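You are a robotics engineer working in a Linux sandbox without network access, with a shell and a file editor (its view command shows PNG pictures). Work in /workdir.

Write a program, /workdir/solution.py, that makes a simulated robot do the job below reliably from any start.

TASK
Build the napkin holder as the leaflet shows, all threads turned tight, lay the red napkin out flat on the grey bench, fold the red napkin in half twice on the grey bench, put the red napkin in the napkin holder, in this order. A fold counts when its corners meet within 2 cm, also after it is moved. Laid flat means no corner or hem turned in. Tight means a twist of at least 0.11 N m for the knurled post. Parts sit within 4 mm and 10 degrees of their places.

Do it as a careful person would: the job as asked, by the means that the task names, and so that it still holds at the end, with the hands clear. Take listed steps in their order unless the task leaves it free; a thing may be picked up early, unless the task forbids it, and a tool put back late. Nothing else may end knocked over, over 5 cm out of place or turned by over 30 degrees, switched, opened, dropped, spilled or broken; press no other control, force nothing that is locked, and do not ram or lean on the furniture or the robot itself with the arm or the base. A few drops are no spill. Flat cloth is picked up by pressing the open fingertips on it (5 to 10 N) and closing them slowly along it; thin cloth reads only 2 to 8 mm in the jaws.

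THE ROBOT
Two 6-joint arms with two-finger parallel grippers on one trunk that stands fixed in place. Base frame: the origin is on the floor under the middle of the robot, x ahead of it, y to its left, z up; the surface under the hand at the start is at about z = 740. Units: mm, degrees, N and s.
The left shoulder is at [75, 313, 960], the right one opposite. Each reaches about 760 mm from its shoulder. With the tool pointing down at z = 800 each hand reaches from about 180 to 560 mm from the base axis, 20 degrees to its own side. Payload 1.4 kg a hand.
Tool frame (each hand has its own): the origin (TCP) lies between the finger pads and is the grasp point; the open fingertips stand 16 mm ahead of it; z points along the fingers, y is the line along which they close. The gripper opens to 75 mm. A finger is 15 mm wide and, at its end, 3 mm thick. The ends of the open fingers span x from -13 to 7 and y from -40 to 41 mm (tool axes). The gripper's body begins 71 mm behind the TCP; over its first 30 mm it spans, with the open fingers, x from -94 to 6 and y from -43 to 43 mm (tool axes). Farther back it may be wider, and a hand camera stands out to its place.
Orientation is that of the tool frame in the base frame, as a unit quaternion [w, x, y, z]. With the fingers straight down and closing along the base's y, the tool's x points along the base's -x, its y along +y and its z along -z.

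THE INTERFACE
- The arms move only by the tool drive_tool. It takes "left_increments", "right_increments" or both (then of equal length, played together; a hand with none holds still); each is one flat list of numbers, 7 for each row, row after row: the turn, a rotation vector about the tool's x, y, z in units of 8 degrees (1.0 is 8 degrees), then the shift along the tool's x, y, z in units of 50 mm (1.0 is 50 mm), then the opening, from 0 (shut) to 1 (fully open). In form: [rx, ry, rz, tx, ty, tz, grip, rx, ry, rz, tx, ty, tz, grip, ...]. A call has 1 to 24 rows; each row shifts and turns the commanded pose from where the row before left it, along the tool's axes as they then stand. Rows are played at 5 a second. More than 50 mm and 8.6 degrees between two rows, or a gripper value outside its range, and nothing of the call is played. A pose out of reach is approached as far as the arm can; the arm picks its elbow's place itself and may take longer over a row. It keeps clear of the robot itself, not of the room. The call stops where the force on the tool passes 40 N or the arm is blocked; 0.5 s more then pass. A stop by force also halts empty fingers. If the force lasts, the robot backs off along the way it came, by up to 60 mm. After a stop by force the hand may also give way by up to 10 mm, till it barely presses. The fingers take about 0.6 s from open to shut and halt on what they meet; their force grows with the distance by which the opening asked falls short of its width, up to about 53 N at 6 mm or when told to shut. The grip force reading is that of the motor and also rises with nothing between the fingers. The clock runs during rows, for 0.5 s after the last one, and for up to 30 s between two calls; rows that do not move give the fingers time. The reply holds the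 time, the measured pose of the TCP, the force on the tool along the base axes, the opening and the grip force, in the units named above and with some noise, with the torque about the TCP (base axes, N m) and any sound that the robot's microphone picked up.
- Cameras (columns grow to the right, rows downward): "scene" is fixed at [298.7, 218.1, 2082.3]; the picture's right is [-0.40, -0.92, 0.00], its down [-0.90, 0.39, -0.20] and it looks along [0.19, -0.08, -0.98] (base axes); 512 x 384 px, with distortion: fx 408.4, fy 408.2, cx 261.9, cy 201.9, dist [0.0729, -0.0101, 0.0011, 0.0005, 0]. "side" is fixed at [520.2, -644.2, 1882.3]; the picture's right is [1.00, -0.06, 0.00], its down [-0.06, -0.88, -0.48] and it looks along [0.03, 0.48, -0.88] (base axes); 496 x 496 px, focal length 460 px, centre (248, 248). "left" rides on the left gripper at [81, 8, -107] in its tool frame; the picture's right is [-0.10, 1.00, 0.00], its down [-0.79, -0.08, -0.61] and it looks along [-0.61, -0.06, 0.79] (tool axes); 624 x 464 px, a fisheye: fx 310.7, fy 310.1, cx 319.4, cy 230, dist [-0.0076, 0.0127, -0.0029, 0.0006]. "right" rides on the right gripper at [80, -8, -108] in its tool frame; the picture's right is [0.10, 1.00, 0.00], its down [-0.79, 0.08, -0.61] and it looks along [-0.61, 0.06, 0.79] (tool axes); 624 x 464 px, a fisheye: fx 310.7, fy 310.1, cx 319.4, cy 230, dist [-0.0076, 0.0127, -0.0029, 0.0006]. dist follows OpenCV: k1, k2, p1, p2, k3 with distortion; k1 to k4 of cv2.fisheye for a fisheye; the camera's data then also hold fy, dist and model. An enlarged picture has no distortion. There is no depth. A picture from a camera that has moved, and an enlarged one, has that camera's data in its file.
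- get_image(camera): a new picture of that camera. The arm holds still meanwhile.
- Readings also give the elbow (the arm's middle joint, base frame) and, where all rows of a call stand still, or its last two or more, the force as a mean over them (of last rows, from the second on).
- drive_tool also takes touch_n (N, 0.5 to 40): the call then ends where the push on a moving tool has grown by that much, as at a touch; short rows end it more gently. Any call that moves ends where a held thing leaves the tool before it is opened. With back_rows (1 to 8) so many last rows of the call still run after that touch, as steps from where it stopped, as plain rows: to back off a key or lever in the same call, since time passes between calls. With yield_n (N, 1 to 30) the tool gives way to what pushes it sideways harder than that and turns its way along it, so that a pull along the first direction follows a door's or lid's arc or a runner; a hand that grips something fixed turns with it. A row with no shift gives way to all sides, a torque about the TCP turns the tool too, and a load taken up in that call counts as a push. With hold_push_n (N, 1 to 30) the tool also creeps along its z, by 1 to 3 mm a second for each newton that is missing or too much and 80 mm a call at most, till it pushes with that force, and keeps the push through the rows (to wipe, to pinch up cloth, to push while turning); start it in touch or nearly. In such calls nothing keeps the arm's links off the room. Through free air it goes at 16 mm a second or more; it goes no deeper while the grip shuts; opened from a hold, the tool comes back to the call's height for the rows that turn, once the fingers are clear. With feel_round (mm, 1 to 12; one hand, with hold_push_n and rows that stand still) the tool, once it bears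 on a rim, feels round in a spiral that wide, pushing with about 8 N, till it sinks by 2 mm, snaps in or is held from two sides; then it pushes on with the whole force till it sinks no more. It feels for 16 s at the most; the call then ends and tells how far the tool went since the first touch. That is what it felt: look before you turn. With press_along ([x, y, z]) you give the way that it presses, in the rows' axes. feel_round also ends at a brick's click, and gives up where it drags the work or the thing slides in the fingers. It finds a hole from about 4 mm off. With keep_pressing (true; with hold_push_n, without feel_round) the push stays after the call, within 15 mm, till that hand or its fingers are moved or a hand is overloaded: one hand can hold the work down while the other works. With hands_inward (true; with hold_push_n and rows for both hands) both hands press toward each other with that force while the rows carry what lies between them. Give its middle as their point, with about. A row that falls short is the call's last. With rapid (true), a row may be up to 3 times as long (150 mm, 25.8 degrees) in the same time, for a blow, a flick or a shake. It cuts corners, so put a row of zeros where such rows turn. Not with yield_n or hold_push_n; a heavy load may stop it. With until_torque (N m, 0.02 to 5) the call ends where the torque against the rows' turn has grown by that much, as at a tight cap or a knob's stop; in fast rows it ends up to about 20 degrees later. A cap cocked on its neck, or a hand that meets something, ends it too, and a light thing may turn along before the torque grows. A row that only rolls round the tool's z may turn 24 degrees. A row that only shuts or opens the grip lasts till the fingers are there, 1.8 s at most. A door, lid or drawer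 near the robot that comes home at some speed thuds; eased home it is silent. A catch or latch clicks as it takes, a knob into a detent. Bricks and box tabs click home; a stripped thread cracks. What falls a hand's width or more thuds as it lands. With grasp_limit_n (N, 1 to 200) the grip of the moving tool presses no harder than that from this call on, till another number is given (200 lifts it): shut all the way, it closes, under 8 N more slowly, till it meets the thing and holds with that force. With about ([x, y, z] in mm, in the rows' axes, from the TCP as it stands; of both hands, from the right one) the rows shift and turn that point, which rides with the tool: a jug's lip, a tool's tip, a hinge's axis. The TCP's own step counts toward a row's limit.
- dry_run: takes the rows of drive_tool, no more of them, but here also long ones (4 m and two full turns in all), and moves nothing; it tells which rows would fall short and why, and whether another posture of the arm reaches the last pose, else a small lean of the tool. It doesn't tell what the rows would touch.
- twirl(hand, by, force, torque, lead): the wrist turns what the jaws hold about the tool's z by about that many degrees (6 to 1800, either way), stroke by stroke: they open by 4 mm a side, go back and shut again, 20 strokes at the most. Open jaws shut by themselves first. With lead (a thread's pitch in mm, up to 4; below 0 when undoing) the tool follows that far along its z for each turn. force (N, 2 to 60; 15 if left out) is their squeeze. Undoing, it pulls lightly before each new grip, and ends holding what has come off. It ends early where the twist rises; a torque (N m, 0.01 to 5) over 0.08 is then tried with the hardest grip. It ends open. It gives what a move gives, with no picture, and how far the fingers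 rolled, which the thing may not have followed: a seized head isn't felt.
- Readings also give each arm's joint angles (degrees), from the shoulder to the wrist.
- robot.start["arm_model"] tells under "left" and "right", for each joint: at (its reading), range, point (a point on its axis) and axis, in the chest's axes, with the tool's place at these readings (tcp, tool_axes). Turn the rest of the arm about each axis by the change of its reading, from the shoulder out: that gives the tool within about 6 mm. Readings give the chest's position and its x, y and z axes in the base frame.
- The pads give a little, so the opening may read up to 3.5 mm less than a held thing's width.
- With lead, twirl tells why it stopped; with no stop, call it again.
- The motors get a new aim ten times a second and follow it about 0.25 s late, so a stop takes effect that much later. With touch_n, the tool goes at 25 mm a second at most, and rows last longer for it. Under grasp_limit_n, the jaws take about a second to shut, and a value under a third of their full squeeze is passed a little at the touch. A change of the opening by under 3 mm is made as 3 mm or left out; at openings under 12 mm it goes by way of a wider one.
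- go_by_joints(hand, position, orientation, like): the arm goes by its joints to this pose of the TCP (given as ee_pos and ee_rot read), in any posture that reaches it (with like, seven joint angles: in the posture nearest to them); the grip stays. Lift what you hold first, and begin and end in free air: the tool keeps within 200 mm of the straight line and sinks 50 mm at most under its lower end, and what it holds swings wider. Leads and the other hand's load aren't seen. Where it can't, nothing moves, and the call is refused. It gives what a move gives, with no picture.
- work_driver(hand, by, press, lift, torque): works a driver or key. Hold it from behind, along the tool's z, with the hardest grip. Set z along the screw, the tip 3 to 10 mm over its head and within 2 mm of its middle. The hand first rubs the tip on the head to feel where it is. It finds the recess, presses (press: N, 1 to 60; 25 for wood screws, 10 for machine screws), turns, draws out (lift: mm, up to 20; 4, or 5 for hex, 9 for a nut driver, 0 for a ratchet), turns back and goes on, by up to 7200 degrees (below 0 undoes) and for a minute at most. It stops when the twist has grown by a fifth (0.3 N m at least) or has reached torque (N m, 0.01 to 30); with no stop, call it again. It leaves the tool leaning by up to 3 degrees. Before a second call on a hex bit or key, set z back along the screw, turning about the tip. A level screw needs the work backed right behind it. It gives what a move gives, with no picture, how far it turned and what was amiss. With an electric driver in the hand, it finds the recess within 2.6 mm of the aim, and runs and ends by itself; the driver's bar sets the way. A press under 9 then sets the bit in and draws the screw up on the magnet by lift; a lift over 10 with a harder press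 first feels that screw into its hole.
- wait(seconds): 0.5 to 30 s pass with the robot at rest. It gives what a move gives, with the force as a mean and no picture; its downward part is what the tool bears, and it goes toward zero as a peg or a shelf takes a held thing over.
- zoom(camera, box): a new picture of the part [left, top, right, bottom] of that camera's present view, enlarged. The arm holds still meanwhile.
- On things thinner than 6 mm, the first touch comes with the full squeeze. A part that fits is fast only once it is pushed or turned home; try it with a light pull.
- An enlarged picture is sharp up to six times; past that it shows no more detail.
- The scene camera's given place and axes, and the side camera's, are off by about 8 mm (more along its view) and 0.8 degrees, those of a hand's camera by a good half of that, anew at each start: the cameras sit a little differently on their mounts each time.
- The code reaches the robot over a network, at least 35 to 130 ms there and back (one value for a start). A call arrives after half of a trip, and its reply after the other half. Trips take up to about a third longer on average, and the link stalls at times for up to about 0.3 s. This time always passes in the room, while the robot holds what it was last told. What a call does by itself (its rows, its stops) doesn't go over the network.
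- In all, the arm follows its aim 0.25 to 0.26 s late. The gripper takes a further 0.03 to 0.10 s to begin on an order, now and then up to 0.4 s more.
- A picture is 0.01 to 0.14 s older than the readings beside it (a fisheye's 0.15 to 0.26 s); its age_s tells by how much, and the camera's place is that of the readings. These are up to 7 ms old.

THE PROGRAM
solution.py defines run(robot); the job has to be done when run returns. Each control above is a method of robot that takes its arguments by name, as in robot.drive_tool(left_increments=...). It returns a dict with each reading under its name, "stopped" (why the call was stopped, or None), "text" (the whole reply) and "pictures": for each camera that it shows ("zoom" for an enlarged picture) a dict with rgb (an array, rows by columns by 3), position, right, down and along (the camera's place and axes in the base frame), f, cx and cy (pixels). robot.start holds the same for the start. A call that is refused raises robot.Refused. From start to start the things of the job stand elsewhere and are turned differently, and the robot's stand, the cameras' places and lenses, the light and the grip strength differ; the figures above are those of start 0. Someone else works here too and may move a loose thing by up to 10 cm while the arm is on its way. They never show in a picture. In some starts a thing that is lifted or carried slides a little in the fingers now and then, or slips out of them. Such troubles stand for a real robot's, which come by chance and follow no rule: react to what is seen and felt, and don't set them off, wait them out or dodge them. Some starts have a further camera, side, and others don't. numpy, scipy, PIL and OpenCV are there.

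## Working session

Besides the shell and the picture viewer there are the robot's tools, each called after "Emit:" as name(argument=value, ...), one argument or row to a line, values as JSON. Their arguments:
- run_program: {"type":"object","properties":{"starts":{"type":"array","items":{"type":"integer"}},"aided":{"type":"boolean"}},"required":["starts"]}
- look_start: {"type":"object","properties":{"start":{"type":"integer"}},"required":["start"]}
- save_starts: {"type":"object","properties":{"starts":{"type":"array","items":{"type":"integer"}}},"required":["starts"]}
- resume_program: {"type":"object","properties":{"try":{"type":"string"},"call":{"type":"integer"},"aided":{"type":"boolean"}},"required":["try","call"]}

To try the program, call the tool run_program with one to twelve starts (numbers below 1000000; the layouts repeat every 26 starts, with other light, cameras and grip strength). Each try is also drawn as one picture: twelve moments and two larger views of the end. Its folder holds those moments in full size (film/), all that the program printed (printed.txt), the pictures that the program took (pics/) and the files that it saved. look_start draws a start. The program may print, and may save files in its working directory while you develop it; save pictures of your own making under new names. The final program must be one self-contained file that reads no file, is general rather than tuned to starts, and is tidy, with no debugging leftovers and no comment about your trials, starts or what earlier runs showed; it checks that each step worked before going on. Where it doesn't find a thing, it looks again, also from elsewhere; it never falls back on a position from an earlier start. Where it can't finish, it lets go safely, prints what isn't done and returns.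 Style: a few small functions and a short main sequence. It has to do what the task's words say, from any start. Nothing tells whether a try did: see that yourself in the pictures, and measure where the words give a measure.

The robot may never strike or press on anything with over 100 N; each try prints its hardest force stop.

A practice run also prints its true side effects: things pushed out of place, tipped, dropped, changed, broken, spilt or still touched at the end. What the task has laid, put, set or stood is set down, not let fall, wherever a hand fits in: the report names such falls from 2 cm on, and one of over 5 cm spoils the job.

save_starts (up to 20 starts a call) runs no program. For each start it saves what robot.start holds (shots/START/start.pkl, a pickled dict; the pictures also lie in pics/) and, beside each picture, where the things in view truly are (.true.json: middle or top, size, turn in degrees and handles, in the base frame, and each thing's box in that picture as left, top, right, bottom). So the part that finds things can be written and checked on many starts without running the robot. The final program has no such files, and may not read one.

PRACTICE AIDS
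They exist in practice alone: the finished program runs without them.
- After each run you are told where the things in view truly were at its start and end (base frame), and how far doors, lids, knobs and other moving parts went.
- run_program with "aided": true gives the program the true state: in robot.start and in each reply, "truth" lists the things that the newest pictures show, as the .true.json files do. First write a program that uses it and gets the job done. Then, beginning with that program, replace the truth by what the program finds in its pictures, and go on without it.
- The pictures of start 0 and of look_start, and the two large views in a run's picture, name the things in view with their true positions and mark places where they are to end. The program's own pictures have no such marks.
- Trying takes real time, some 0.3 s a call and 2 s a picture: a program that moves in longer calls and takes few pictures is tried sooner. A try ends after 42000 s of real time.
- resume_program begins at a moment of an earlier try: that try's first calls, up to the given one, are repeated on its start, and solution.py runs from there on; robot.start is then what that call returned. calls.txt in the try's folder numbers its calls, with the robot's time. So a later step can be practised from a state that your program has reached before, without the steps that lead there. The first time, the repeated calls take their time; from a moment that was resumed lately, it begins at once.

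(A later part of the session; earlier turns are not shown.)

Emit:
run_program(
  starts=[4,2,13,0,20,24],
  aided=true,
)

```text
start 4: the program ran to its end; ended at 880 s after 815 calls; force stops 0; side effects: none; picture: runs/051_start4/film.png
truly, at the start (base frame, mm): napkin holder middle [493.0, -431.0, 752.0], turned -65.0 degrees; name plate middle [315.0, 323.0, 769.0], turned -82.0 degrees; wire rail middle [492.0, 382.0, 778.0], turned -82.0 degrees; knurled post middle [305.0, 249.0, 757.0], turned -168.0 degrees; wire rail middle [501.0, 313.0, 778.0], turned -82.0 degrees; knurled post middle [445.0, 208.0, 751.0], turned -136.0 degrees; red napkin middle [421.0, -10.0, 756.0], its own corners [[456.0, 13.0, 741.0], [494.0, -91.0, 741.0], [396.0, -113.0, 741.0], [346.0, 128.0, 741.0]], 27% lying open; grey bench top [598.0, -70.0, 740.0], turned -90.0 degrees; napkin holder top [493.0, -431.0, 752.0], turned -65.0 degrees; rail board middle [442.0, 340.0, 755.0], turned -82.0 degrees
truly, at the end (base frame, mm): napkin holder middle [374.0, -335.0, 752.0], turned -66.0 degrees; name plate middle [313.0, 329.0, 769.0], turned -82.0 degrees; wire rail middle [316.0, 134.0, 743.0], turned 89.0 degrees; knurled post middle [517.0, -336.0, 780.0], turned -118.0 degrees; wire rail middle [427.0, -453.0, 782.0], turned -66.0 degrees; knurled post middle [468.0, -227.0, 780.0], turned 79.0 degrees; red napkin middle [421.0, -10.0, 756.0], its own corners [[456.0, 13.0, 741.0], [494.0, -91.0, 741.0], [396.0, -113.0, 741.0], [346.0, 128.0, 741.0]], 27% lying open; grey bench top [598.0, -70.0, 740.0], turned -90.0 degrees; napkin holder top [374.0, -335.0, 752.0], turned -66.0 degrees; rail board middle [440.0, 342.0, 755.0],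 turned -82.0 degrees
EXC Failed('a rail cannot be fitted') ['run:2135', 'run:2228', 'build_holder:1796']

start 2: the program ran to its end; ended at 41 s after 33 calls; force stops 0; side effects: none; picture: runs/051_start2/film.png
truly, at the start (base frame, mm): napkin holder middle [501.0, -301.0, 752.0], turned -152.0 degrees; name plate middle [334.0, 392.0, 769.0], turned -69.0 degrees; wire rail middle [491.0, 491.0, 778.0], turned -69.0 degrees; knurled post middle [388.0, 492.0, 757.0], turned -115.0 degrees; wire rail middle [517.0, 426.0, 778.0], turned -69.0 degrees; knurled post middle [673.0, 387.0, 751.0], turned 4.0 degrees; red napkin middle [492.0, 147.0, 760.0], its own corners [[519.0, 202.0, 741.0], [597.0, 111.0, 741.0], [521.0, 47.0, 741.0], [347.0, 227.0, 741.0]], 24% lying open; grey bench top [648.0, 80.0, 740.0], turned -90.0 degrees; napkin holder top [501.0, -301.0, 752.0], turned -152.0 degrees; rail board middle [453.0, 439.0, 755.0], turned -69.0 degrees
truly, at the end (base frame, mm): napkin holder middle [422.0, -308.0, 752.0], turned -155.0 degrees; name plate middle [334.0, 392.0, 769.0], turned -69.0 degrees; wire rail middle [491.0, 491.0, 778.0], turned -69.0 degrees; knurled post middle [388.0, 492.0, 757.0], turned -115.0 degrees; wire rail middle [517.0, 426.0, 778.0], turned -69.0 degrees; knurled post middle [673.0, 387.0, 751.0], turned 4.0 degrees; red napkin middle [492.0, 147.0, 760.0], its own corners [[519.0, 202.0, 741.0], [597.0, 111.0, 741.0], [521.0, 47.0, 741.0], [347.0, 227.0, 741.0]], 24% lying open; grey bench top [648.0, 80.0, 740.0], turned -90.0 degrees; napkin holder top [422.0, -308.0, 752.0], turned -155.0 degrees; rail board middle [453.0, 439.0, 755.0], turned -69.0 degrees; teal t-shirt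 middle [882.0, 250.0, 781.0], its own corners (two of the hem, then the upper outer ends) [[838.0, 114.0, 742.0], [863.0, 250.0, 741.0], [959.0, 164.0, 743.0], [803.0, 180.0, 741.0]], the middle of its top edge [891.0, 389.0, 749.0], 13% lying open
EXC Failed('no hand can get at a post') ['run:2228', 'build_holder:1786', 'fit_step:1768', 'pick_up:1475']

start 13: the program ran to its end; ended at 401 s after 271 calls; force stops 0; side effects: nh rail1 is still touched; picture: runs/051_start13/film.png
truly, at the start (base frame, mm): napkin holder middle [520.0, -267.0, 752.0], turned 100.0 degrees; name plate middle [360.0, 339.0, 769.0], turned -75.0 degrees; wire rail middle [527.0, 421.0, 778.0], turned -75.0 degrees; knurled post middle [559.0, 469.0, 758.0], turned 120.0 degrees; wire rail middle [545.0, 354.0, 778.0], turned -75.0 degrees; knurled post middle [415.0, 379.0, 760.0], turned 112.0 degrees; red napkin middle [511.0, 86.0, 758.0], its own corners [[548.0, 121.0, 741.0], [614.0, 32.0, 744.0], [482.0, 15.0, 741.0], [401.0, 209.0, 741.0]], 28% lying open; grey bench top [648.0, 30.0, 740.0], turned -90.0 degrees; napkin holder top [520.0, -267.0, 752.0], turned 100.0 degrees; rail board middle [483.0, 373.0, 755.0], turned -75.0 degrees
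truly, at the end (base frame, mm): napkin holder middle [481.0, -297.0, 752.0], turned 114.0 degrees; name plate middle [359.0, 339.0, 769.0], turned -75.0 degrees; wire rail middle [527.0, 421.0, 778.0], turned -75.0 degrees; knurled post middle [338.0, -294.0, 780.0], turned -45.0 degrees; wire rail middle [425.0, -180.0, 832.0], turned -68.0 degrees; knurled post middle [386.0, -404.0, 780.0], turned -137.0 degrees; red napkin middle [511.0, 86.0, 758.0], its own corners [[548.0, 121.0, 741.0], [614.0, 32.0, 744.0], [482.0, 15.0, 741.0], [401.0, 209.0, 741.0]], 28% lying open; grey bench top [648.0, 30.0, 740.0], turned -90.0 degrees; napkin holder top [481.0, -297.0, 752.0], turned 114.0 degrees; rail board middle [483.0, 372.0, 755.0], turned -75.0 degrees; leaflet middle [867.0, -292.0, 873.0], turned -99.0 degrees
EXC Failed('the right hand is blocked') ['build_holder:1786', 'fit_step:1774', 'over_seat:1596', 'travel:752']

start 0: the program ran to its end; ended at 628 s after 454 calls; force stops 0; side effects: none; picture: runs/051_start0/film.png
truly, at the start (base frame, mm): napkin holder middle [537.0, -248.0, 752.0], turned -5.0 degrees; name plate middle [352.0, 384.0, 769.0], turned -74.0 degrees; wire rail middle [519.0, 466.0, 778.0], turned -74.0 degrees; knurled post middle [588.0, 343.0, 751.0], turned -77.0 degrees; wire rail middle [538.0, 399.0, 778.0], turned -74.0 degrees; knurled post middle [347.0, 472.0, 757.0], turned 119.0 degrees; red napkin middle [464.0, 161.0, 760.0], its own corners [[499.0, 186.0, 740.0], [564.0, 106.0, 744.0], [428.0, 88.0, 741.0], [367.0, 278.0, 741.0]], 23% lying open; grey bench top [648.0, 80.0, 740.0], turned -90.0 degrees; napkin holder top [537.0, -248.0, 752.0], turned -5.0 degrees; rail board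 middle [476.0, 418.0, 755.0], turned -74.0 degrees
truly, at the end (base frame, mm): napkin holder middle [444.0, -296.0, 752.0], turned -10.0 degrees; name plate middle [352.0, 384.0, 769.0], turned -75.0 degrees; wire rail middle [519.0, 466.0, 778.0], turned -75.0 degrees; knurled post middle [525.0, -178.0, 780.0], turned 69.0 degrees; wire rail middle [538.0, 399.0, 778.0], turned -75.0 degrees; knurled post middle [407.0, -158.0, 780.0], turned 28.0 degrees; red napkin middle [464.0, 161.0, 760.0], its own corners [[499.0, 186.0, 740.0], [564.0, 106.0, 744.0], [428.0, 88.0, 741.0], [367.0, 278.0, 741.0]], 23% lying open; grey bench top [648.0, 80.0, 740.0], turned -90.0 degrees; napkin holder top [444.0, -296.0, 752.0], turned -10.0 degrees; leaflet middle [855.0, -233.0, 873.0], turned -104.0 degrees; teal t-shirt middle [882.0, 250.0, 781.0], its own corners (two of the hem, then the upper outer ends) [[838.0, 114.0, 742.0], [863.0, 250.0, 741.0], [959.0, 164.0, 743.0], [803.0, 180.0, 741.0]], the middle of its top edge [891.0, 389.0, 749.0], 13% lying open; rail board middle [475.0, 418.0, 755.0], turned -75.0 degrees
EXC Failed('a rail is nowhere to be seen') ['run:2135', 'run:2228', 'build_holder:1791', 'search:1280']

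start 20: the program ran to its end; ended at 181 s after 118 calls; force stops 0; side effects: none; picture: runs/051_start20/film.png
truly, at the start (base frame, mm): napkin holder middle [451.0, -466.0, 752.0], turned -122.0 degrees; name plate middle [275.0, 363.0, 769.0], turned -108.0 degrees; wire rail middle [460.0, 340.0, 778.0], turned -108.0 degrees; knurled post middle [276.0, 273.0, 757.0], turned -168.0 degrees; wire rail middle [438.0, 273.0, 778.0], turned -108.0 degrees; knurled post middle [346.0, 338.0, 760.0], turned -74.0 degrees; red napkin middle [431.0, -68.0, 760.0], its own corners [[463.0, -26.0, 740.0], [546.0, -103.0, 748.0], [434.0, -144.0, 741.0], [282.0, 14.0, 741.0]], 29% lying open; grey bench top [598.0, -70.0, 740.0], turned -90.0 degrees; napkin holder top [451.0, -466.0, 752.0], turned -122.0 degrees; rail board middle [397.0, 324.0, 755.0], turned -108.0 degrees
truly, at the end (base frame, mm): napkin holder middle [360.0, -392.0, 752.0], turned -95.0 degrees; name plate middle [275.0, 363.0, 769.0], turned -108.0 degrees; wire rail middle [460.0, 339.0, 778.0], turned -108.0 degrees; knurled post middle [276.0, 273.0, 757.0], turned -168.0 degrees; wire rail middle [439.0, 273.0, 778.0], turned -108.0 degrees; knurled post middle [365.0, 337.0, 760.0], turned -73.0 degrees; red napkin middle [431.0, -68.0, 760.0], its own corners [[463.0, -26.0, 740.0], [546.0, -103.0, 748.0], [434.0, -144.0, 741.0], [282.0, 14.0, 741.0]], 29% lying open; grey bench top [598.0, -70.0, 740.0], turned -90.0 degrees; napkin holder top [360.0, -392.0, 752.0], turned -95.0 degrees; rail board middle [397.0, 324.0, 755.0], turned -108.0 degrees
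EXC Failed('no hand can get at a post') ['run:2228', 'build_holder:1786', 'fit_step:1768', 'pick_up:1475']

start 24: the program ran to its end; ended at 347 s after 232 calls; force stops 0; side effects: nh post1 is still touched; picture: runs/051_start24/film.png
truly, at the start (base frame, mm): napkin holder middle [486.0, -257.0, 752.0], turned -97.0 degrees; name plate middle [358.0, 464.0, 769.0], turned -79.0 degrees; wire rail middle [531.0, 533.0, 778.0], turned -79.0 degrees; knurled post middle [359.0, 379.0, 757.0], turned -148.0 degrees; wire rail middle [544.0, 464.0, 778.0], turned -79.0 degrees; knurled post middle [506.0, 401.0, 755.0], turned 0.0 degrees; red napkin middle [453.0, 189.0, 762.0], its own corners [[496.0, 220.0, 740.0], [535.0, 120.0, 741.0], [419.0, 118.0, 746.0], [359.0, 324.0, 741.0]], 22% lying open; grey bench top [648.0, 80.0, 740.0], turned -90.0 degrees; napkin holder top [486.0, -257.0, 752.0], turned -97.0 degrees; rail board middle [483.0, 488.0, 755.0], turned -79.0 degrees
truly, at the end (base frame, mm): napkin holder middle [397.0, -323.0, 752.0], turned -83.0 degrees; name plate middle [358.0, 464.0, 769.0], turned -79.0 degrees; wire rail middle [531.0, 533.0, 778.0], turned -79.0 degrees; knurled post middle [518.0, -248.0, 780.0], turned -97.0 degrees; wire rail middle [544.0, 464.0, 778.0], turned -79.0 degrees; knurled post middle [345.0, -50.0, 867.0], turned -115.0 degrees; red napkin middle [453.0, 189.0, 762.0], its own corners [[496.0, 220.0, 740.0], [535.0, 120.0, 741.0], [419.0, 118.0, 746.0], [359.0, 324.0, 741.0]], 22% lying open; grey bench top [648.0, 80.0, 740.0], turned -90.0 degrees; napkin holder top [397.0, -323.0, 752.0], turned -83.0 degrees
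EXC Failed('the right hand is blocked') ['build_holder:1786', 'fit_step:1766', 'pass_on:1530', 'travel:752']
```

```bash
cd /workdir; f() { grep -v "checkpoint\|^   t[0-9]\|stroke\|  err\|^  File\|^    [a-z~^]\|Traceback" runs/$1/log.txt | cut -c1-140; }; for r in 4 0 13 20 24; do echo "== $r"; f 051_start$r | uniq | tail -${N:-22}; done
```

```text
== 4
   pick left 0.9084482010812911 197 20
   pick left -1.8768542731866111 257 20
Trying again: a rail does not lie still.
   pick left 5.997937041644773 197 20
   pick left 5.52093078763096 257 20
   pick left 0.1389200338079849 197 20
   pick left -2.322443623432899 257 20
Trying again: a rail does not lie still.
   pick left 5.997920356925952 197 20
   pick left 5.51923564528453 257 20
   pick left 0.1987021159575772 197 20
   pick left -2.4931806605352103 257 20
Trying again: a rail does not lie still.
   pick left 5.997920910159243 197 20
   pick left 5.526005666488192 257 20
   pick left 0.6298159767926245 197 20
   pick left -2.14165560938173 257 20
Trying again: a rail does not lie still.
         ~^^^^^^^^^^^^^
<run_path>.Failed: a rail cannot be fitted

EXC Failed('a rail cannot be fitted') ['run:2135', 'run:2228', 'build_holder:1796']
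== 0
   pick left 7.868065209849451 757 29.6
   meeting 31.872247641317692 18
   push post (0, 0, 0) [ 0.7 -1.1  3.2 -0.  -0.1  0. ] [1.  1.2 4. ] 4.6 err [-4.1 -3.3  0.5] tilt 0/0
   [186 stopped] stopped in row 8 (right hand): the torque grew by the amount asked; the commanded pose is now the measured one
   [192 stopped] stopped in row 3 (right hand): the torque grew by the amount asked; the commanded pose is now the measured one
   [199 stopped] stopped in row 3 (right hand): the torque grew by the amount asked; the commanded pose is now the measured one
   pick left 7.861807218913264 755 29.6
   pick left 6.83086215537374 755 29.6
   meeting 28.97052353508306 0
   push post (0, 0, 0) [-0.1  0.7  1.7  0.2  0.   0.1] [ 0.8 -0.3  4.3] 3.2 err [-1.5 -5.3  0.6] tilt 0/0
   pick left 7.879385244224197 72 20
   pick left 7.792563169399687 72 20
   [398 stopped] stopped in row 6 (left hand): the held thing left the tool; the commanded pose is now the measured one
Trying again: a rail slipped out of the left hand.
<run_path>.Lost: a rail slipped out of the left hand

During handling of the above exception, another exception occurred:

         ~^^^^^^^^^^^^^
<run_path>.Failed: a rail is nowhere to be seen

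EXC Failed('a rail is nowhere to be seen') ['run:2135', 'run:2228', 'build_holder:1791', 'search:1280']
== 13
   drag [126.9 -80.3  31.5] [-75.2 -27.4   0. ]
   pick left 5.572462853414005 1518 29.6
   pick left 7.126330961537611 769 29.6
   meeting 30.80701560942945 1
   push post (0, 0, 0) [ 0.6  0.2  3.8 -0.  -0.4  0.1] [-0.4  1.2  4.9] 5.5 err [ 0.8 -7.7  1.1] tilt 0/0
   [123 stopped] stopped in row 9 (right hand): the torque grew by the amount asked; the commanded pose is now the measured one
   pick left 5.5709862655328 1488 29.6
   pick left 5.706925932634949 336 29.6
   meeting 35.47470457869557 23
   push post (0, 0, 0) [ 0.4 -0.4  3.3 -0.1 -0.2 -0.1] [ 2.1 -0.1  7.4] 5.9 err [-0.4 -4.7  0.3] tilt 0/0
   [222 stopped] stopped in row 7 (right hand): the torque grew by the amount asked; the commanded pose is now the measured one
   pick left 7.766044462300036 84 20
   pick left 7.633423242651591 84 20
   meeting 27.18530549941708 44
         ~^^^^^^^^^^^^^
                                                                                        ~~~~~~~~~^^^^^^^^^^^^
<run_path>.Failed: the right hand is blocked

EXC Failed('the right hand is blocked') ['build_holder:1786', 'fit_step:1774', 'over_seat:1596', 'travel:752']
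== 20
   drag [-131.  -81.   32.] [-159.7   58.1    0. ]
   pick left 7.18867259033866 356 29.6
   pick left 2.381492143872089 356 29.6
   [106 stopped] stopped in row 7 (left hand): the held thing left the tool; the commanded pose is now the measured one
Trying again: a post slipped out of the left hand.
   pick left -1.8062098384334624 1493 23.6
   pick left -inf None None
         ~^^^^^^^^^^^^^
<run_path>.Failed: no hand can get at a post

EXC Failed('no hand can get at a post') ['run:2228', 'build_holder:1786', 'fit_step:1768', 'pick_up:1475']
== 24
   drag [-132.7   77.2   31.5] [-131.6  -47.9    0. ]
   pick left 7.892512620816532 348 29.6
   pick left 7.4044002966005715 360 29.6
   meeting 34.68951732883189 1
   push post (0, 0, 0) [-0.4  1.4  4.1  0.2 -0.1 -0. ] [3.4 1.4 5.7] 6.1 err [-0.5 -3.7  1.9] tilt 0/0
   [196 stopped] stopped in row 8 (right hand): the torque grew by the amount asked; the commanded pose is now the measured one
   pick left 7.845047693392679 746 29.6
   pick left 7.763773490936872 746 29.6
   meeting 33.82492943714625 17
         ~^^^^^^^^^^^^^
<run_path>.Failed: the right hand is blocked

EXC Failed('the right hand is blocked') ['build_holder:1786', 'fit_step:1766', 'pass_on:1530', 'travel:752']
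```

```bash
cd /workdir && ls && wc -l src/*.py tests/*.py dev/*.py
```

```text
a.png
build.py
cache
dev
pics
runs
shots
solution.py
src
start0
tests
   218 src/a_geometry.py
   164 src/a_vision.py
    63 src/a_zshapes.py
   192 src/b_robot.py
   169 src/c_plan.py
   205 src/d_survey.py
   290 src/e_parts.py
   495 src/f_assemble.py
    53 src/g_cloth.py
   126 src/h_handling.py
    73 src/i_drape.py
    35 tests/air1.py
     6 tests/asm1.py
    16 tests/asm2.py
    30 tests/calib.py
    22 tests/close.py
    34 tests/cloth0.py
    26 tests/cloth1.py
    10 tests/cloth2.py
    52 tests/cloth3.py
    62 tests/common.py
   131 tests/common_old.py
    17 tests/dry1.py
    27 tests/dry2.py
    18 tests/dry3.py
     9 tests/find1.py
    45 tests/flat1.py
    13 tests/flat2.py
    13 tests/flat3.py
    19 tests/flat4.py
    20 tests/fling1.py
    31 tests/fold1.py
    23 tests/fold2.py
    14 tests/fold3.py
    20 tests/hang.py
    11 tests/look3.py
    31 tests/pinch1.py
    10 tests/pinch2.py
    17 tests/shake1.py
    10 tests/survey.py
     9 dev/c2.py
     7 dev/c3.py
    12 dev/clut.py
    16 dev/coarse.py
   111 dev/devtail.py
    32 dev/dims.py
    10 dev/drags.py
    18 dev/drapes.py
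    12 dev/drift.py
    12 dev/f2.py
    31 dev/fingers.py
    17 dev/h2.py
    21 dev/h3.py
    26 dev/holder.py
    17 dev/kin0.py
    36 dev/kin1.py
    26 dev/layouts.py
  2048 dev/lib.py
    16 dev/mont.py
    24 dev/moves.py
     8 dev/plans.py
    10 dev/s7.py
    17 dev/s8.py
     7 dev/s9.py
     3 dev/short.py
     8 dev/show.py
     7 dev/size.py
    20 dev/spots.py
    27 dev/stiff.py
    10 dev/t1.py
     4 dev/tail.py
    78 dev/util.py
    13 dev/vc.py
    12 dev/when.py
     4 dev/zoomcheck.py
  5549 total
```

```bash
cd /workdir && cat src/a_geometry.py src/b_robot.py
```

```text
"""Build the napkin holder, spread the red napkin, fold it twice and lay it in the holder."""
import contextlib
import functools
import itertools

import cv2
import numpy as np
from scipy import ndimage
from scipy.optimize import least_squares
from scipy.spatial.transform import Rotation

# ---------------------------------------------------------------- geometry
# Poses are 4 x 4 matrices in the base frame; lengths are in mm, angles in degrees.

BENCH_Z = 740.0
X, Y, Z = np.eye(3)
DOWN = np.diag([-1.0, 1.0, -1.0, 1.0])


class Failed(Exception):
    """A step did not work."""


def unit(v):
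    v = np.asarray(v, float)
    return v / np.maximum(np.linalg.norm(v, axis=-1, keepdims=True), 1e-9)


def norm(v):
    return np.linalg.norm(v, axis=-1)


def wrap(degrees):
    return (degrees + 180.0) % 360.0 - 180.0


def heading(v):
    return float(np.degrees(np.arctan2(v[1], v[0])))


def pose(position=(0, 0, 0), rotation=None):
    out = np.eye(4)
    out[:3, 3] = position
    if rotation is not None:
        out[:3, :3] = rotation[:3, :3]
    return out


def shift(x=0.0, y=0.0, z=0.0):
    return pose((x, y, z))


def turn(axis, degrees):
    return pose(rotation=cv2.Rodrigues(np.radians(degrees) * unit(axis))[0])


def twist(v):
    """The pose for a shift (first three) and a rotation vector (last three)."""
    return pose(v[:3], cv2.Rodrigues(np.radians(np.asarray(v[3:6], float)))[0])


def untwist(t):
    return np.r_[t[:3, 3], Rotation.from_matrix(t[:3, :3]).as_rotvec(degrees=True)]


def inv(t):
    return np.linalg.inv(t)


def carry(t, points):
    return np.asarray(points, float) @ t[:3, :3].T + t[:3, 3]


def at(t):
    return t[:3, 3].copy()


def moved(t, by):
    return pose(by + np.zeros(3)) @ t


def blend(a, b, share):
    step = untwist(inv(a) @ b)
    return a @ twist(step * share)


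def apart(a, b):
    """Distance and angle between two poses."""
    step = untwist(inv(a) @ b)
    return norm(step[:3]), norm(step[3:])


def flat_pose(x, y, yaw, z=BENCH_Z):
    return shift(x, y, z) @ turn(Z, yaw)


def frame(position, z_axis, y_hint):
    z_axis = unit(z_axis)
    x_axis = unit(np.cross(y_hint, z_axis))
    return pose(position, np.c_[x_axis, np.cross(z_axis, x_axis), z_axis])


# ---------------------------------------------------------------- arm kinematics
# Joint angles are those of the right arm; the left arm is its mirror image.

JOINT_LOW = np.array([-148.0, -88, 2, -88, 2, -118])
JOINT_HIGH = np.array([173.0, 118, 175, 88, 178, 118])
UPPER_ARM, FOREARM, FOREARM_CRANK = 264.0, 252.24, 13.76
WRIST_DROP, WRIST_IN_TOOL = 74.0, np.array([-44.0, 0.0, -166.3])


def shoulder(side):
    return np.array([60.0, 300.0 * side, 960.0])


def arm_frames(side, q):
    """Poses of the shoulder, elbow, wrist and tool; side is 1 for left and -1 for right."""
    upper = pose(shoulder(side)) @ turn(Z, -side * q[0]) @ shift(20) @ turn(Y, q[1])
    fore = upper @ shift(z=UPPER_ARM) @ turn(Y, q[2] - 90)
    wrist = fore @ shift(245, 0, 60) @ turn(Y, q[3] - 90)
    hand = wrist @ shift(z=-WRIST_DROP) @ turn(X, side * (q[4] - 90)) @ turn(Z, side * q[5])
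    return upper, fore, wrist, hand @ DOWN @ pose(-WRIST_IN_TOOL)


def forward(side, q):
    return arm_frames(side, q)[-1]


def inverse(side, tools):
    """Joint angles for one or many tool poses; the elbow bends backward where out of reach."""
    rot = tools[..., :3, :3]
    w = tools[..., :3, 3] + rot @ WRIST_IN_TOOL - shoulder(side)
    swing = np.arctan2(w[..., 1], w[..., 0])
    c, s = np.cos(swing)[..., None], np.sin(swing)[..., None]
    rot = rot @ DOWN[:3, :3]
    row0, row1 = c * rot[..., 0, :] + s * rot[..., 1, :], c * rot[..., 1, :] - s * rot[..., 0, :]
    pitch = np.arctan2(row0[..., 2], rot[..., 2, 2])
    lean = np.arcsin(np.clip(-row1[..., 2], -1, 1))
    roll = np.arctan2(row1[..., 0], row1[..., 1])
    r = np.hypot(w[..., 0], w[..., 1]) - 20 + WRIST_DROP * np.sin(pitch)
    z = w[..., 2] + WRIST_DROP * np.cos(pitch)
    d2 = r * r + z * z
    cosine = (d2 - UPPER_ARM ** 2 - FOREARM ** 2) / (2 * UPPER_ARM * FOREARM)
    elbow = np.sign(1 - cosine) * np.arccos(np.clip(1 - np.abs(1 - cosine), -1, 1))
    lift = np.arctan2(r, z) - np.arctan2(FOREARM * np.sin(elbow), UPPER_ARM + FOREARM * np.cos(elbow))
    q = np.degrees(np.stack([-side * swing, lift, elbow, pitch - lift - elbow, side * lean, side * roll], -1))
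    return q + [0, 0, FOREARM_CRANK, 180 - FOREARM_CRANK, 90, 0]


def joint_slack(q):
    """Degrees left to the nearest joint stop, with 3 mm of spare reach counted as one; negative where out of reach."""
    room = np.minimum(q - JOINT_LOW, JOINT_HIGH - q)
    bend = np.radians(q[..., 2] - FOREARM_CRANK)
    room[..., 2] = np.minimum(JOINT_HIGH[2] - q[..., 2], np.sign(bend) * (UPPER_ARM + FOREARM) * (1 - np.cos(bend / 2)) / 3)
    return room.min(-1)


# ---------------------------------------------------------------- pictures

class View:
    """A picture with its camera; the camera's axes are right, down and along."""

    def __init__(self, data):
        self.rgb = np.ascontiguousarray(data["rgb"])
        axes = np.c_[data["right"], data["down"], data["along"]]
        self.pose = pose(data["position"], Rotation.from_matrix(axes).as_matrix())
        self.focal = np.array([data["f"], data.get("fy", data["f"])])
        self.centre = np.array([data["cx"], data["cy"]]) - 0.5
        self.dist = np.asarray(data.get("dist", np.zeros(5)), float)
        self.fisheye = data.get("model") == "fisheye"
        self.size = np.array(self.rgb.shape[1::-1])
        self.tones = {}
        self.hand = self.tool = self.width = None

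    def project(self, points):
        return self.pixels(carry(inv(self.pose), points))

    def pixels(self, p):
        """Pixels of points given in the camera's own frame."""
        k = self.dist
        if self.fisheye:
            r = np.maximum(norm(p[..., :2]), 1e-9)
            a = np.arctan2(r, p[..., 2])
            flat = p[..., :2] * (a * np.polyval([k[3], k[2], k[1], k[0], 1], a * a) / r)[..., None]
        else:
            flat = np.clip(p[..., :2] / np.maximum(p[..., 2:], 1e-3), -2, 2)
            x, y = flat[..., 0], flat[..., 1]
            r2 = x * x + y * y
            skew = np.stack([2 * k[2] * x * y + k[3] * (r2 + 2 * x * x), k[2] * (r2 + 2 * y * y) + 2 * k[3] * x * y], -1)
            flat = flat * np.polyval([k[4], k[1], k[0], 1], r2)[..., None] + skew
        return flat * self.focal + self.centre

    def rays(self, pixels):
        pixels = np.asarray(pixels, float)
        flat = (pixels - self.centre) / self.focal
        k = self.dist
        if self.fisheye:
            r = np.maximum(norm(flat), 1e-9)
            a = r
            for _ in range(5):
                a = r / np.polyval([k[3], k[2], k[1], k[0], 1], a * a)
            local = np.concatenate([flat * (np.sin(a) / r)[..., None], np.cos(a)[..., None]], -1)
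        else:
            flat = cv2.undistortPoints(flat.reshape(-1, 1, 2), np.eye(3), k).reshape(flat.shape)
            local = unit(np.concatenate([flat, np.ones_like(flat[..., :1])], -1))
        return local @ self.pose[:3, :3].T

    def on_level(self, pixels, z):
        rays = self.rays(pixels)
        return at(self.pose) + rays * ((z - self.pose[2, 3]) / rays[..., 2:])

    def inside(self, pixels, margin=2):
        return np.all((pixels >= margin) & (pixels <= self.size - 1 - margin), -1)


def sample(image, pixels):
    """Picture values at fractional pixels, given as rows by columns by 2."""
    return cv2.remap(image, np.asarray(pixels, np.float32), None, cv2.INTER_LINEAR)


# ---------------------------------------------------------------- moving the arms

JAW_SPAN = 75.0
JOINT_STIFFNESS = np.array([1.2, 1.2, 1.2, 0.3, 0.2, 0.2])  # N m per degree
FLEX = 0.35  # mm per N by which the arm bends beyond its motors


class Hand:
    """One arm. Poses are true ones: the motors' readings corrected by `offsets` and `base`."""

    def __init__(self, rig, name, side):
        self.rig, self.name, self.side = rig, name, side
        self.offsets, self.base = np.zeros(6), np.zeros(3)
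        self.update(rig.robot.start)
        self.command = self.read.copy()
        self.opening = self.width
        self.mount = inv(self.read) @ View(rig.robot.start["pictures"][name]).pose
        self.part = self.grip = self.grasp = None

    def update(self, reply):
        w, x, y, z = reply[self.name + "_ee_rot"]
        self.read = pose(reply[self.name + "_ee_pos"], Rotation.from_quat([x, y, z, w]).as_matrix())
        self.width = reply[self.name + "_grip_width"]
        self.force = np.array(reply.get(self.name + "_mean force", reply[self.name + "_wrist_force"]))

    def true(self, read):
        q = inverse(self.side, read)
        return moved(forward(self.side, q + self.offsets) @ inv(forward(self.side, q)) @ read, self.base)

    def motors(self, tool):
        """What the motors read at a true pose."""
        q = self.joints(tool)
        return forward(self.side, q) @ inv(forward(self.side, q + self.offsets)) @ moved(tool, -self.base)

    def joints(self, tools):
        """Motor angles for one or many true poses."""
        tools = np.array(tools)
        tools[..., :3, 3] -= self.base
        return inverse(self.side, tools) - self.offsets

    def slack(self, tools):
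        return joint_slack(self.joints(tools))

    @property
    def pose(self):
        return self.true(self.read)

    @property
    def aim(self):
        return self.true(self.command)

    def line(self, goal, step=45.0, start=None):
        """Poses along the straight way to the goal."""
        start = self.aim if start is None else start
        length, angle = apart(start, goal)
        count = int(max(1, np.ceil(length / step), np.ceil(angle / 7.5)))
        return [blend(start, goal, (i + 1) / count) for i in range(count)]

    def arc(self, goal, start=None):
        """Poses along the way on which all joints turn evenly."""
        start = self.aim if start is None else start
        q0, q1 = self.joints(start), self.joints(goal)
        count = max(2, int(np.abs(q1 - q0).max() / 7))
        while True:
            path = [moved(forward(self.side, q + self.offsets), self.base) for q in np.linspace(q0, q1, count + 1)]
            steps = np.array([apart(a, b) for a, b in zip(path, path[1:])]).max(0) / [45, 7.5]
            if steps.max() <= 1:
                return path[1:]
            count = max(count + 1, int(count * steps.max()))

    def rows(self, path):
        """Turn (pose, opening) pairs into increments, and advance the commanded pose."""
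        out = []
        for goal, opening in path:
            if self.slack(goal) < -8:
                raise Failed(f"the {self.name} hand cannot reach {at(goal).round()}")
            command = self.motors(goal)
            step = untwist(inv(self.command) @ command)
            out += [*(step[3:] / 8), *(step[:3] / 50), np.clip(opening / JAW_SPAN, 0, 1)]
            self.command, self.opening = command, opening
        return [float(v) for v in out]

    def follow(self, poses, opening=None, **options):
        opening = self.opening if opening is None else opening
        return self.rig.drive({self: [(p, opening) for p in poses]}, **options)

    def go(self, goal, step=45.0, opening=None, **options):
        return self.follow(self.line(goal, step), opening, **options)

    def nudge(self, by, step=45.0, **options):
        return self.go(moved(self.aim, by), step, **options)

    def jaws(self, opening, **options):
        """Set the opening and give the fingers time."""
        self.follow([self.aim] * 2, opening, **options)
        return self.width

    def settle(self, goal, within=1.0, tries=5):
        return self.rig.settle({self: goal}, within, tries)

    def corrected(self, goal, gain=0.8, most=18.0):
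        """The aim that should bring the soft joints from where they rest to the goal."""
        q = self.joints(self.aim) + gain * (self.joints(goal) - self.joints(self.pose))
        aim = moved(forward(self.side, q + self.offsets), self.base) if joint_slack(q) > 0 else goal
        return aim if apart(aim, goal)[0] < most else goal

    def pushing(self, tool, force, point=(0, 0, 0)):
        """The aim that makes the soft joints bear on something at this pose with a force at a point of the tool."""
        q = self.joints(tool) + self.offsets
        ways = [carry(forward(self.side, q + 0.01 * e) - forward(self.side, q), point) for e in np.eye(6)]
        torques = np.array(ways) @ force / np.radians(0.01) / 1000
        return moved(forward(self.side, q + torques / JOINT_STIFFNESS), self.base)

    def picture(self):
        return self.mounted(self.rig.picture(self.name))

    def mounted(self, view):
        view.hand, view.tool, view.width = self, self.pose, self.width
        view.pose = view.tool @ self.mount
        return view


class Rig:
    """The robot with both hands and its cameras."""

    def __init__(self, robot):
        self.robot = robot
        self.left, self.right = Hand(self, "left", 1), Hand(self, "right", -1)
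        self.hands = (self.left, self.right)
        self.scene_pose = View(robot.start["pictures"]["scene"]).pose
        self.heard = ""

    def other(self, hand):
        return self.left if hand is self.right else self.right

    def update(self, reply):
        for hand in self.hands:
            hand.update(reply)
            if hand.part is not None:
                hand.part.pose = hand.pose @ hand.grasp
        self.reply = reply
        self.heard += reply.get("heard") or ""
        return reply

    def drive(self, paths, **options):
        """Play (pose, opening) pairs for one or both hands; returns why they were cut short, if they were."""
        count = max(len(path) for path in paths.values())
        paths = {hand: [(hand.aim, None)] + path + path[-1:] * (count - len(path)) for hand, path in paths.items()}
        longest = np.array([47.0, 8.1]) * (3 if options.get("rapid") else 1)
        cuts = np.max([[np.ceil(apart(a, b) / longest + 1e-6).max() for (a, _), (b, _) in zip(path, path[1:])] for path in paths.values()], 0)
        paths = {hand: [(blend(a, b, (i + 1) / n), opening) for (a, _), (b, opening), n in zip(path, path[1:], cuts) for i in range(int(n))]
                 for hand, path in paths.items()}
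        for first in range(0, int(cuts.sum()), 24):
            rows = {hand.name + "_increments": hand.rows(path[first:first + 24]) for hand, path in paths.items()}
            reply = self.update(self.robot.drive_tool(**rows, **options))
            short = [hand for hand in paths if hand.name + " hand out of reach" in reply["text"]]
            for hand in paths if reply["stopped"] else short:
                hand.command = hand.read.copy()
            if reply["stopped"] or short:
                return reply["stopped"] or "out of reach"
        return None

    def settle(self, goals, within=1.0, tries=5):
        """Correct the aims till the hands rest at their goals."""
        for _ in range(tries):
            off = {hand: goal for hand, goal in goals.items()
                   if np.any(np.array(apart(hand.pose, goal)) > [within, 0.5 * within])}
            if not off:
                break
            self.drive({hand: [(p, hand.opening) for p in hand.line(hand.corrected(goal))] for hand, goal in off.items()})

    def picture(self, camera):
        return View(self.robot.get_image(camera=camera)["pictures"][camera])

    def overview(self):
        view = self.picture("scene")
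        view.pose = self.scene_pose
        return view

    def zoom(self, view, points, least=80):
        """An enlarged picture of the part of a view that holds the points."""
        pixels = np.clip(view.project(points), 0, view.size)
        half = np.maximum(np.ptp(pixels, axis=0) / 2 + 6, least / 2 * view.size / view.size.max())
        half = np.minimum(half, view.size / 2)
        middle = np.clip((pixels.min(0) + pixels.max(0)) / 2, half, view.size - half)
        corners = [int(round(v)) for v in np.r_[middle - half, middle + half]]
        camera = view.hand.name if view.hand else "scene"
        near = View(self.robot.zoom(camera=camera, box=corners)["pictures"]["zoom"])
        near.pose, near.hand, near.tool, near.width = view.pose, view.hand, view.tool, view.width
        return near
```

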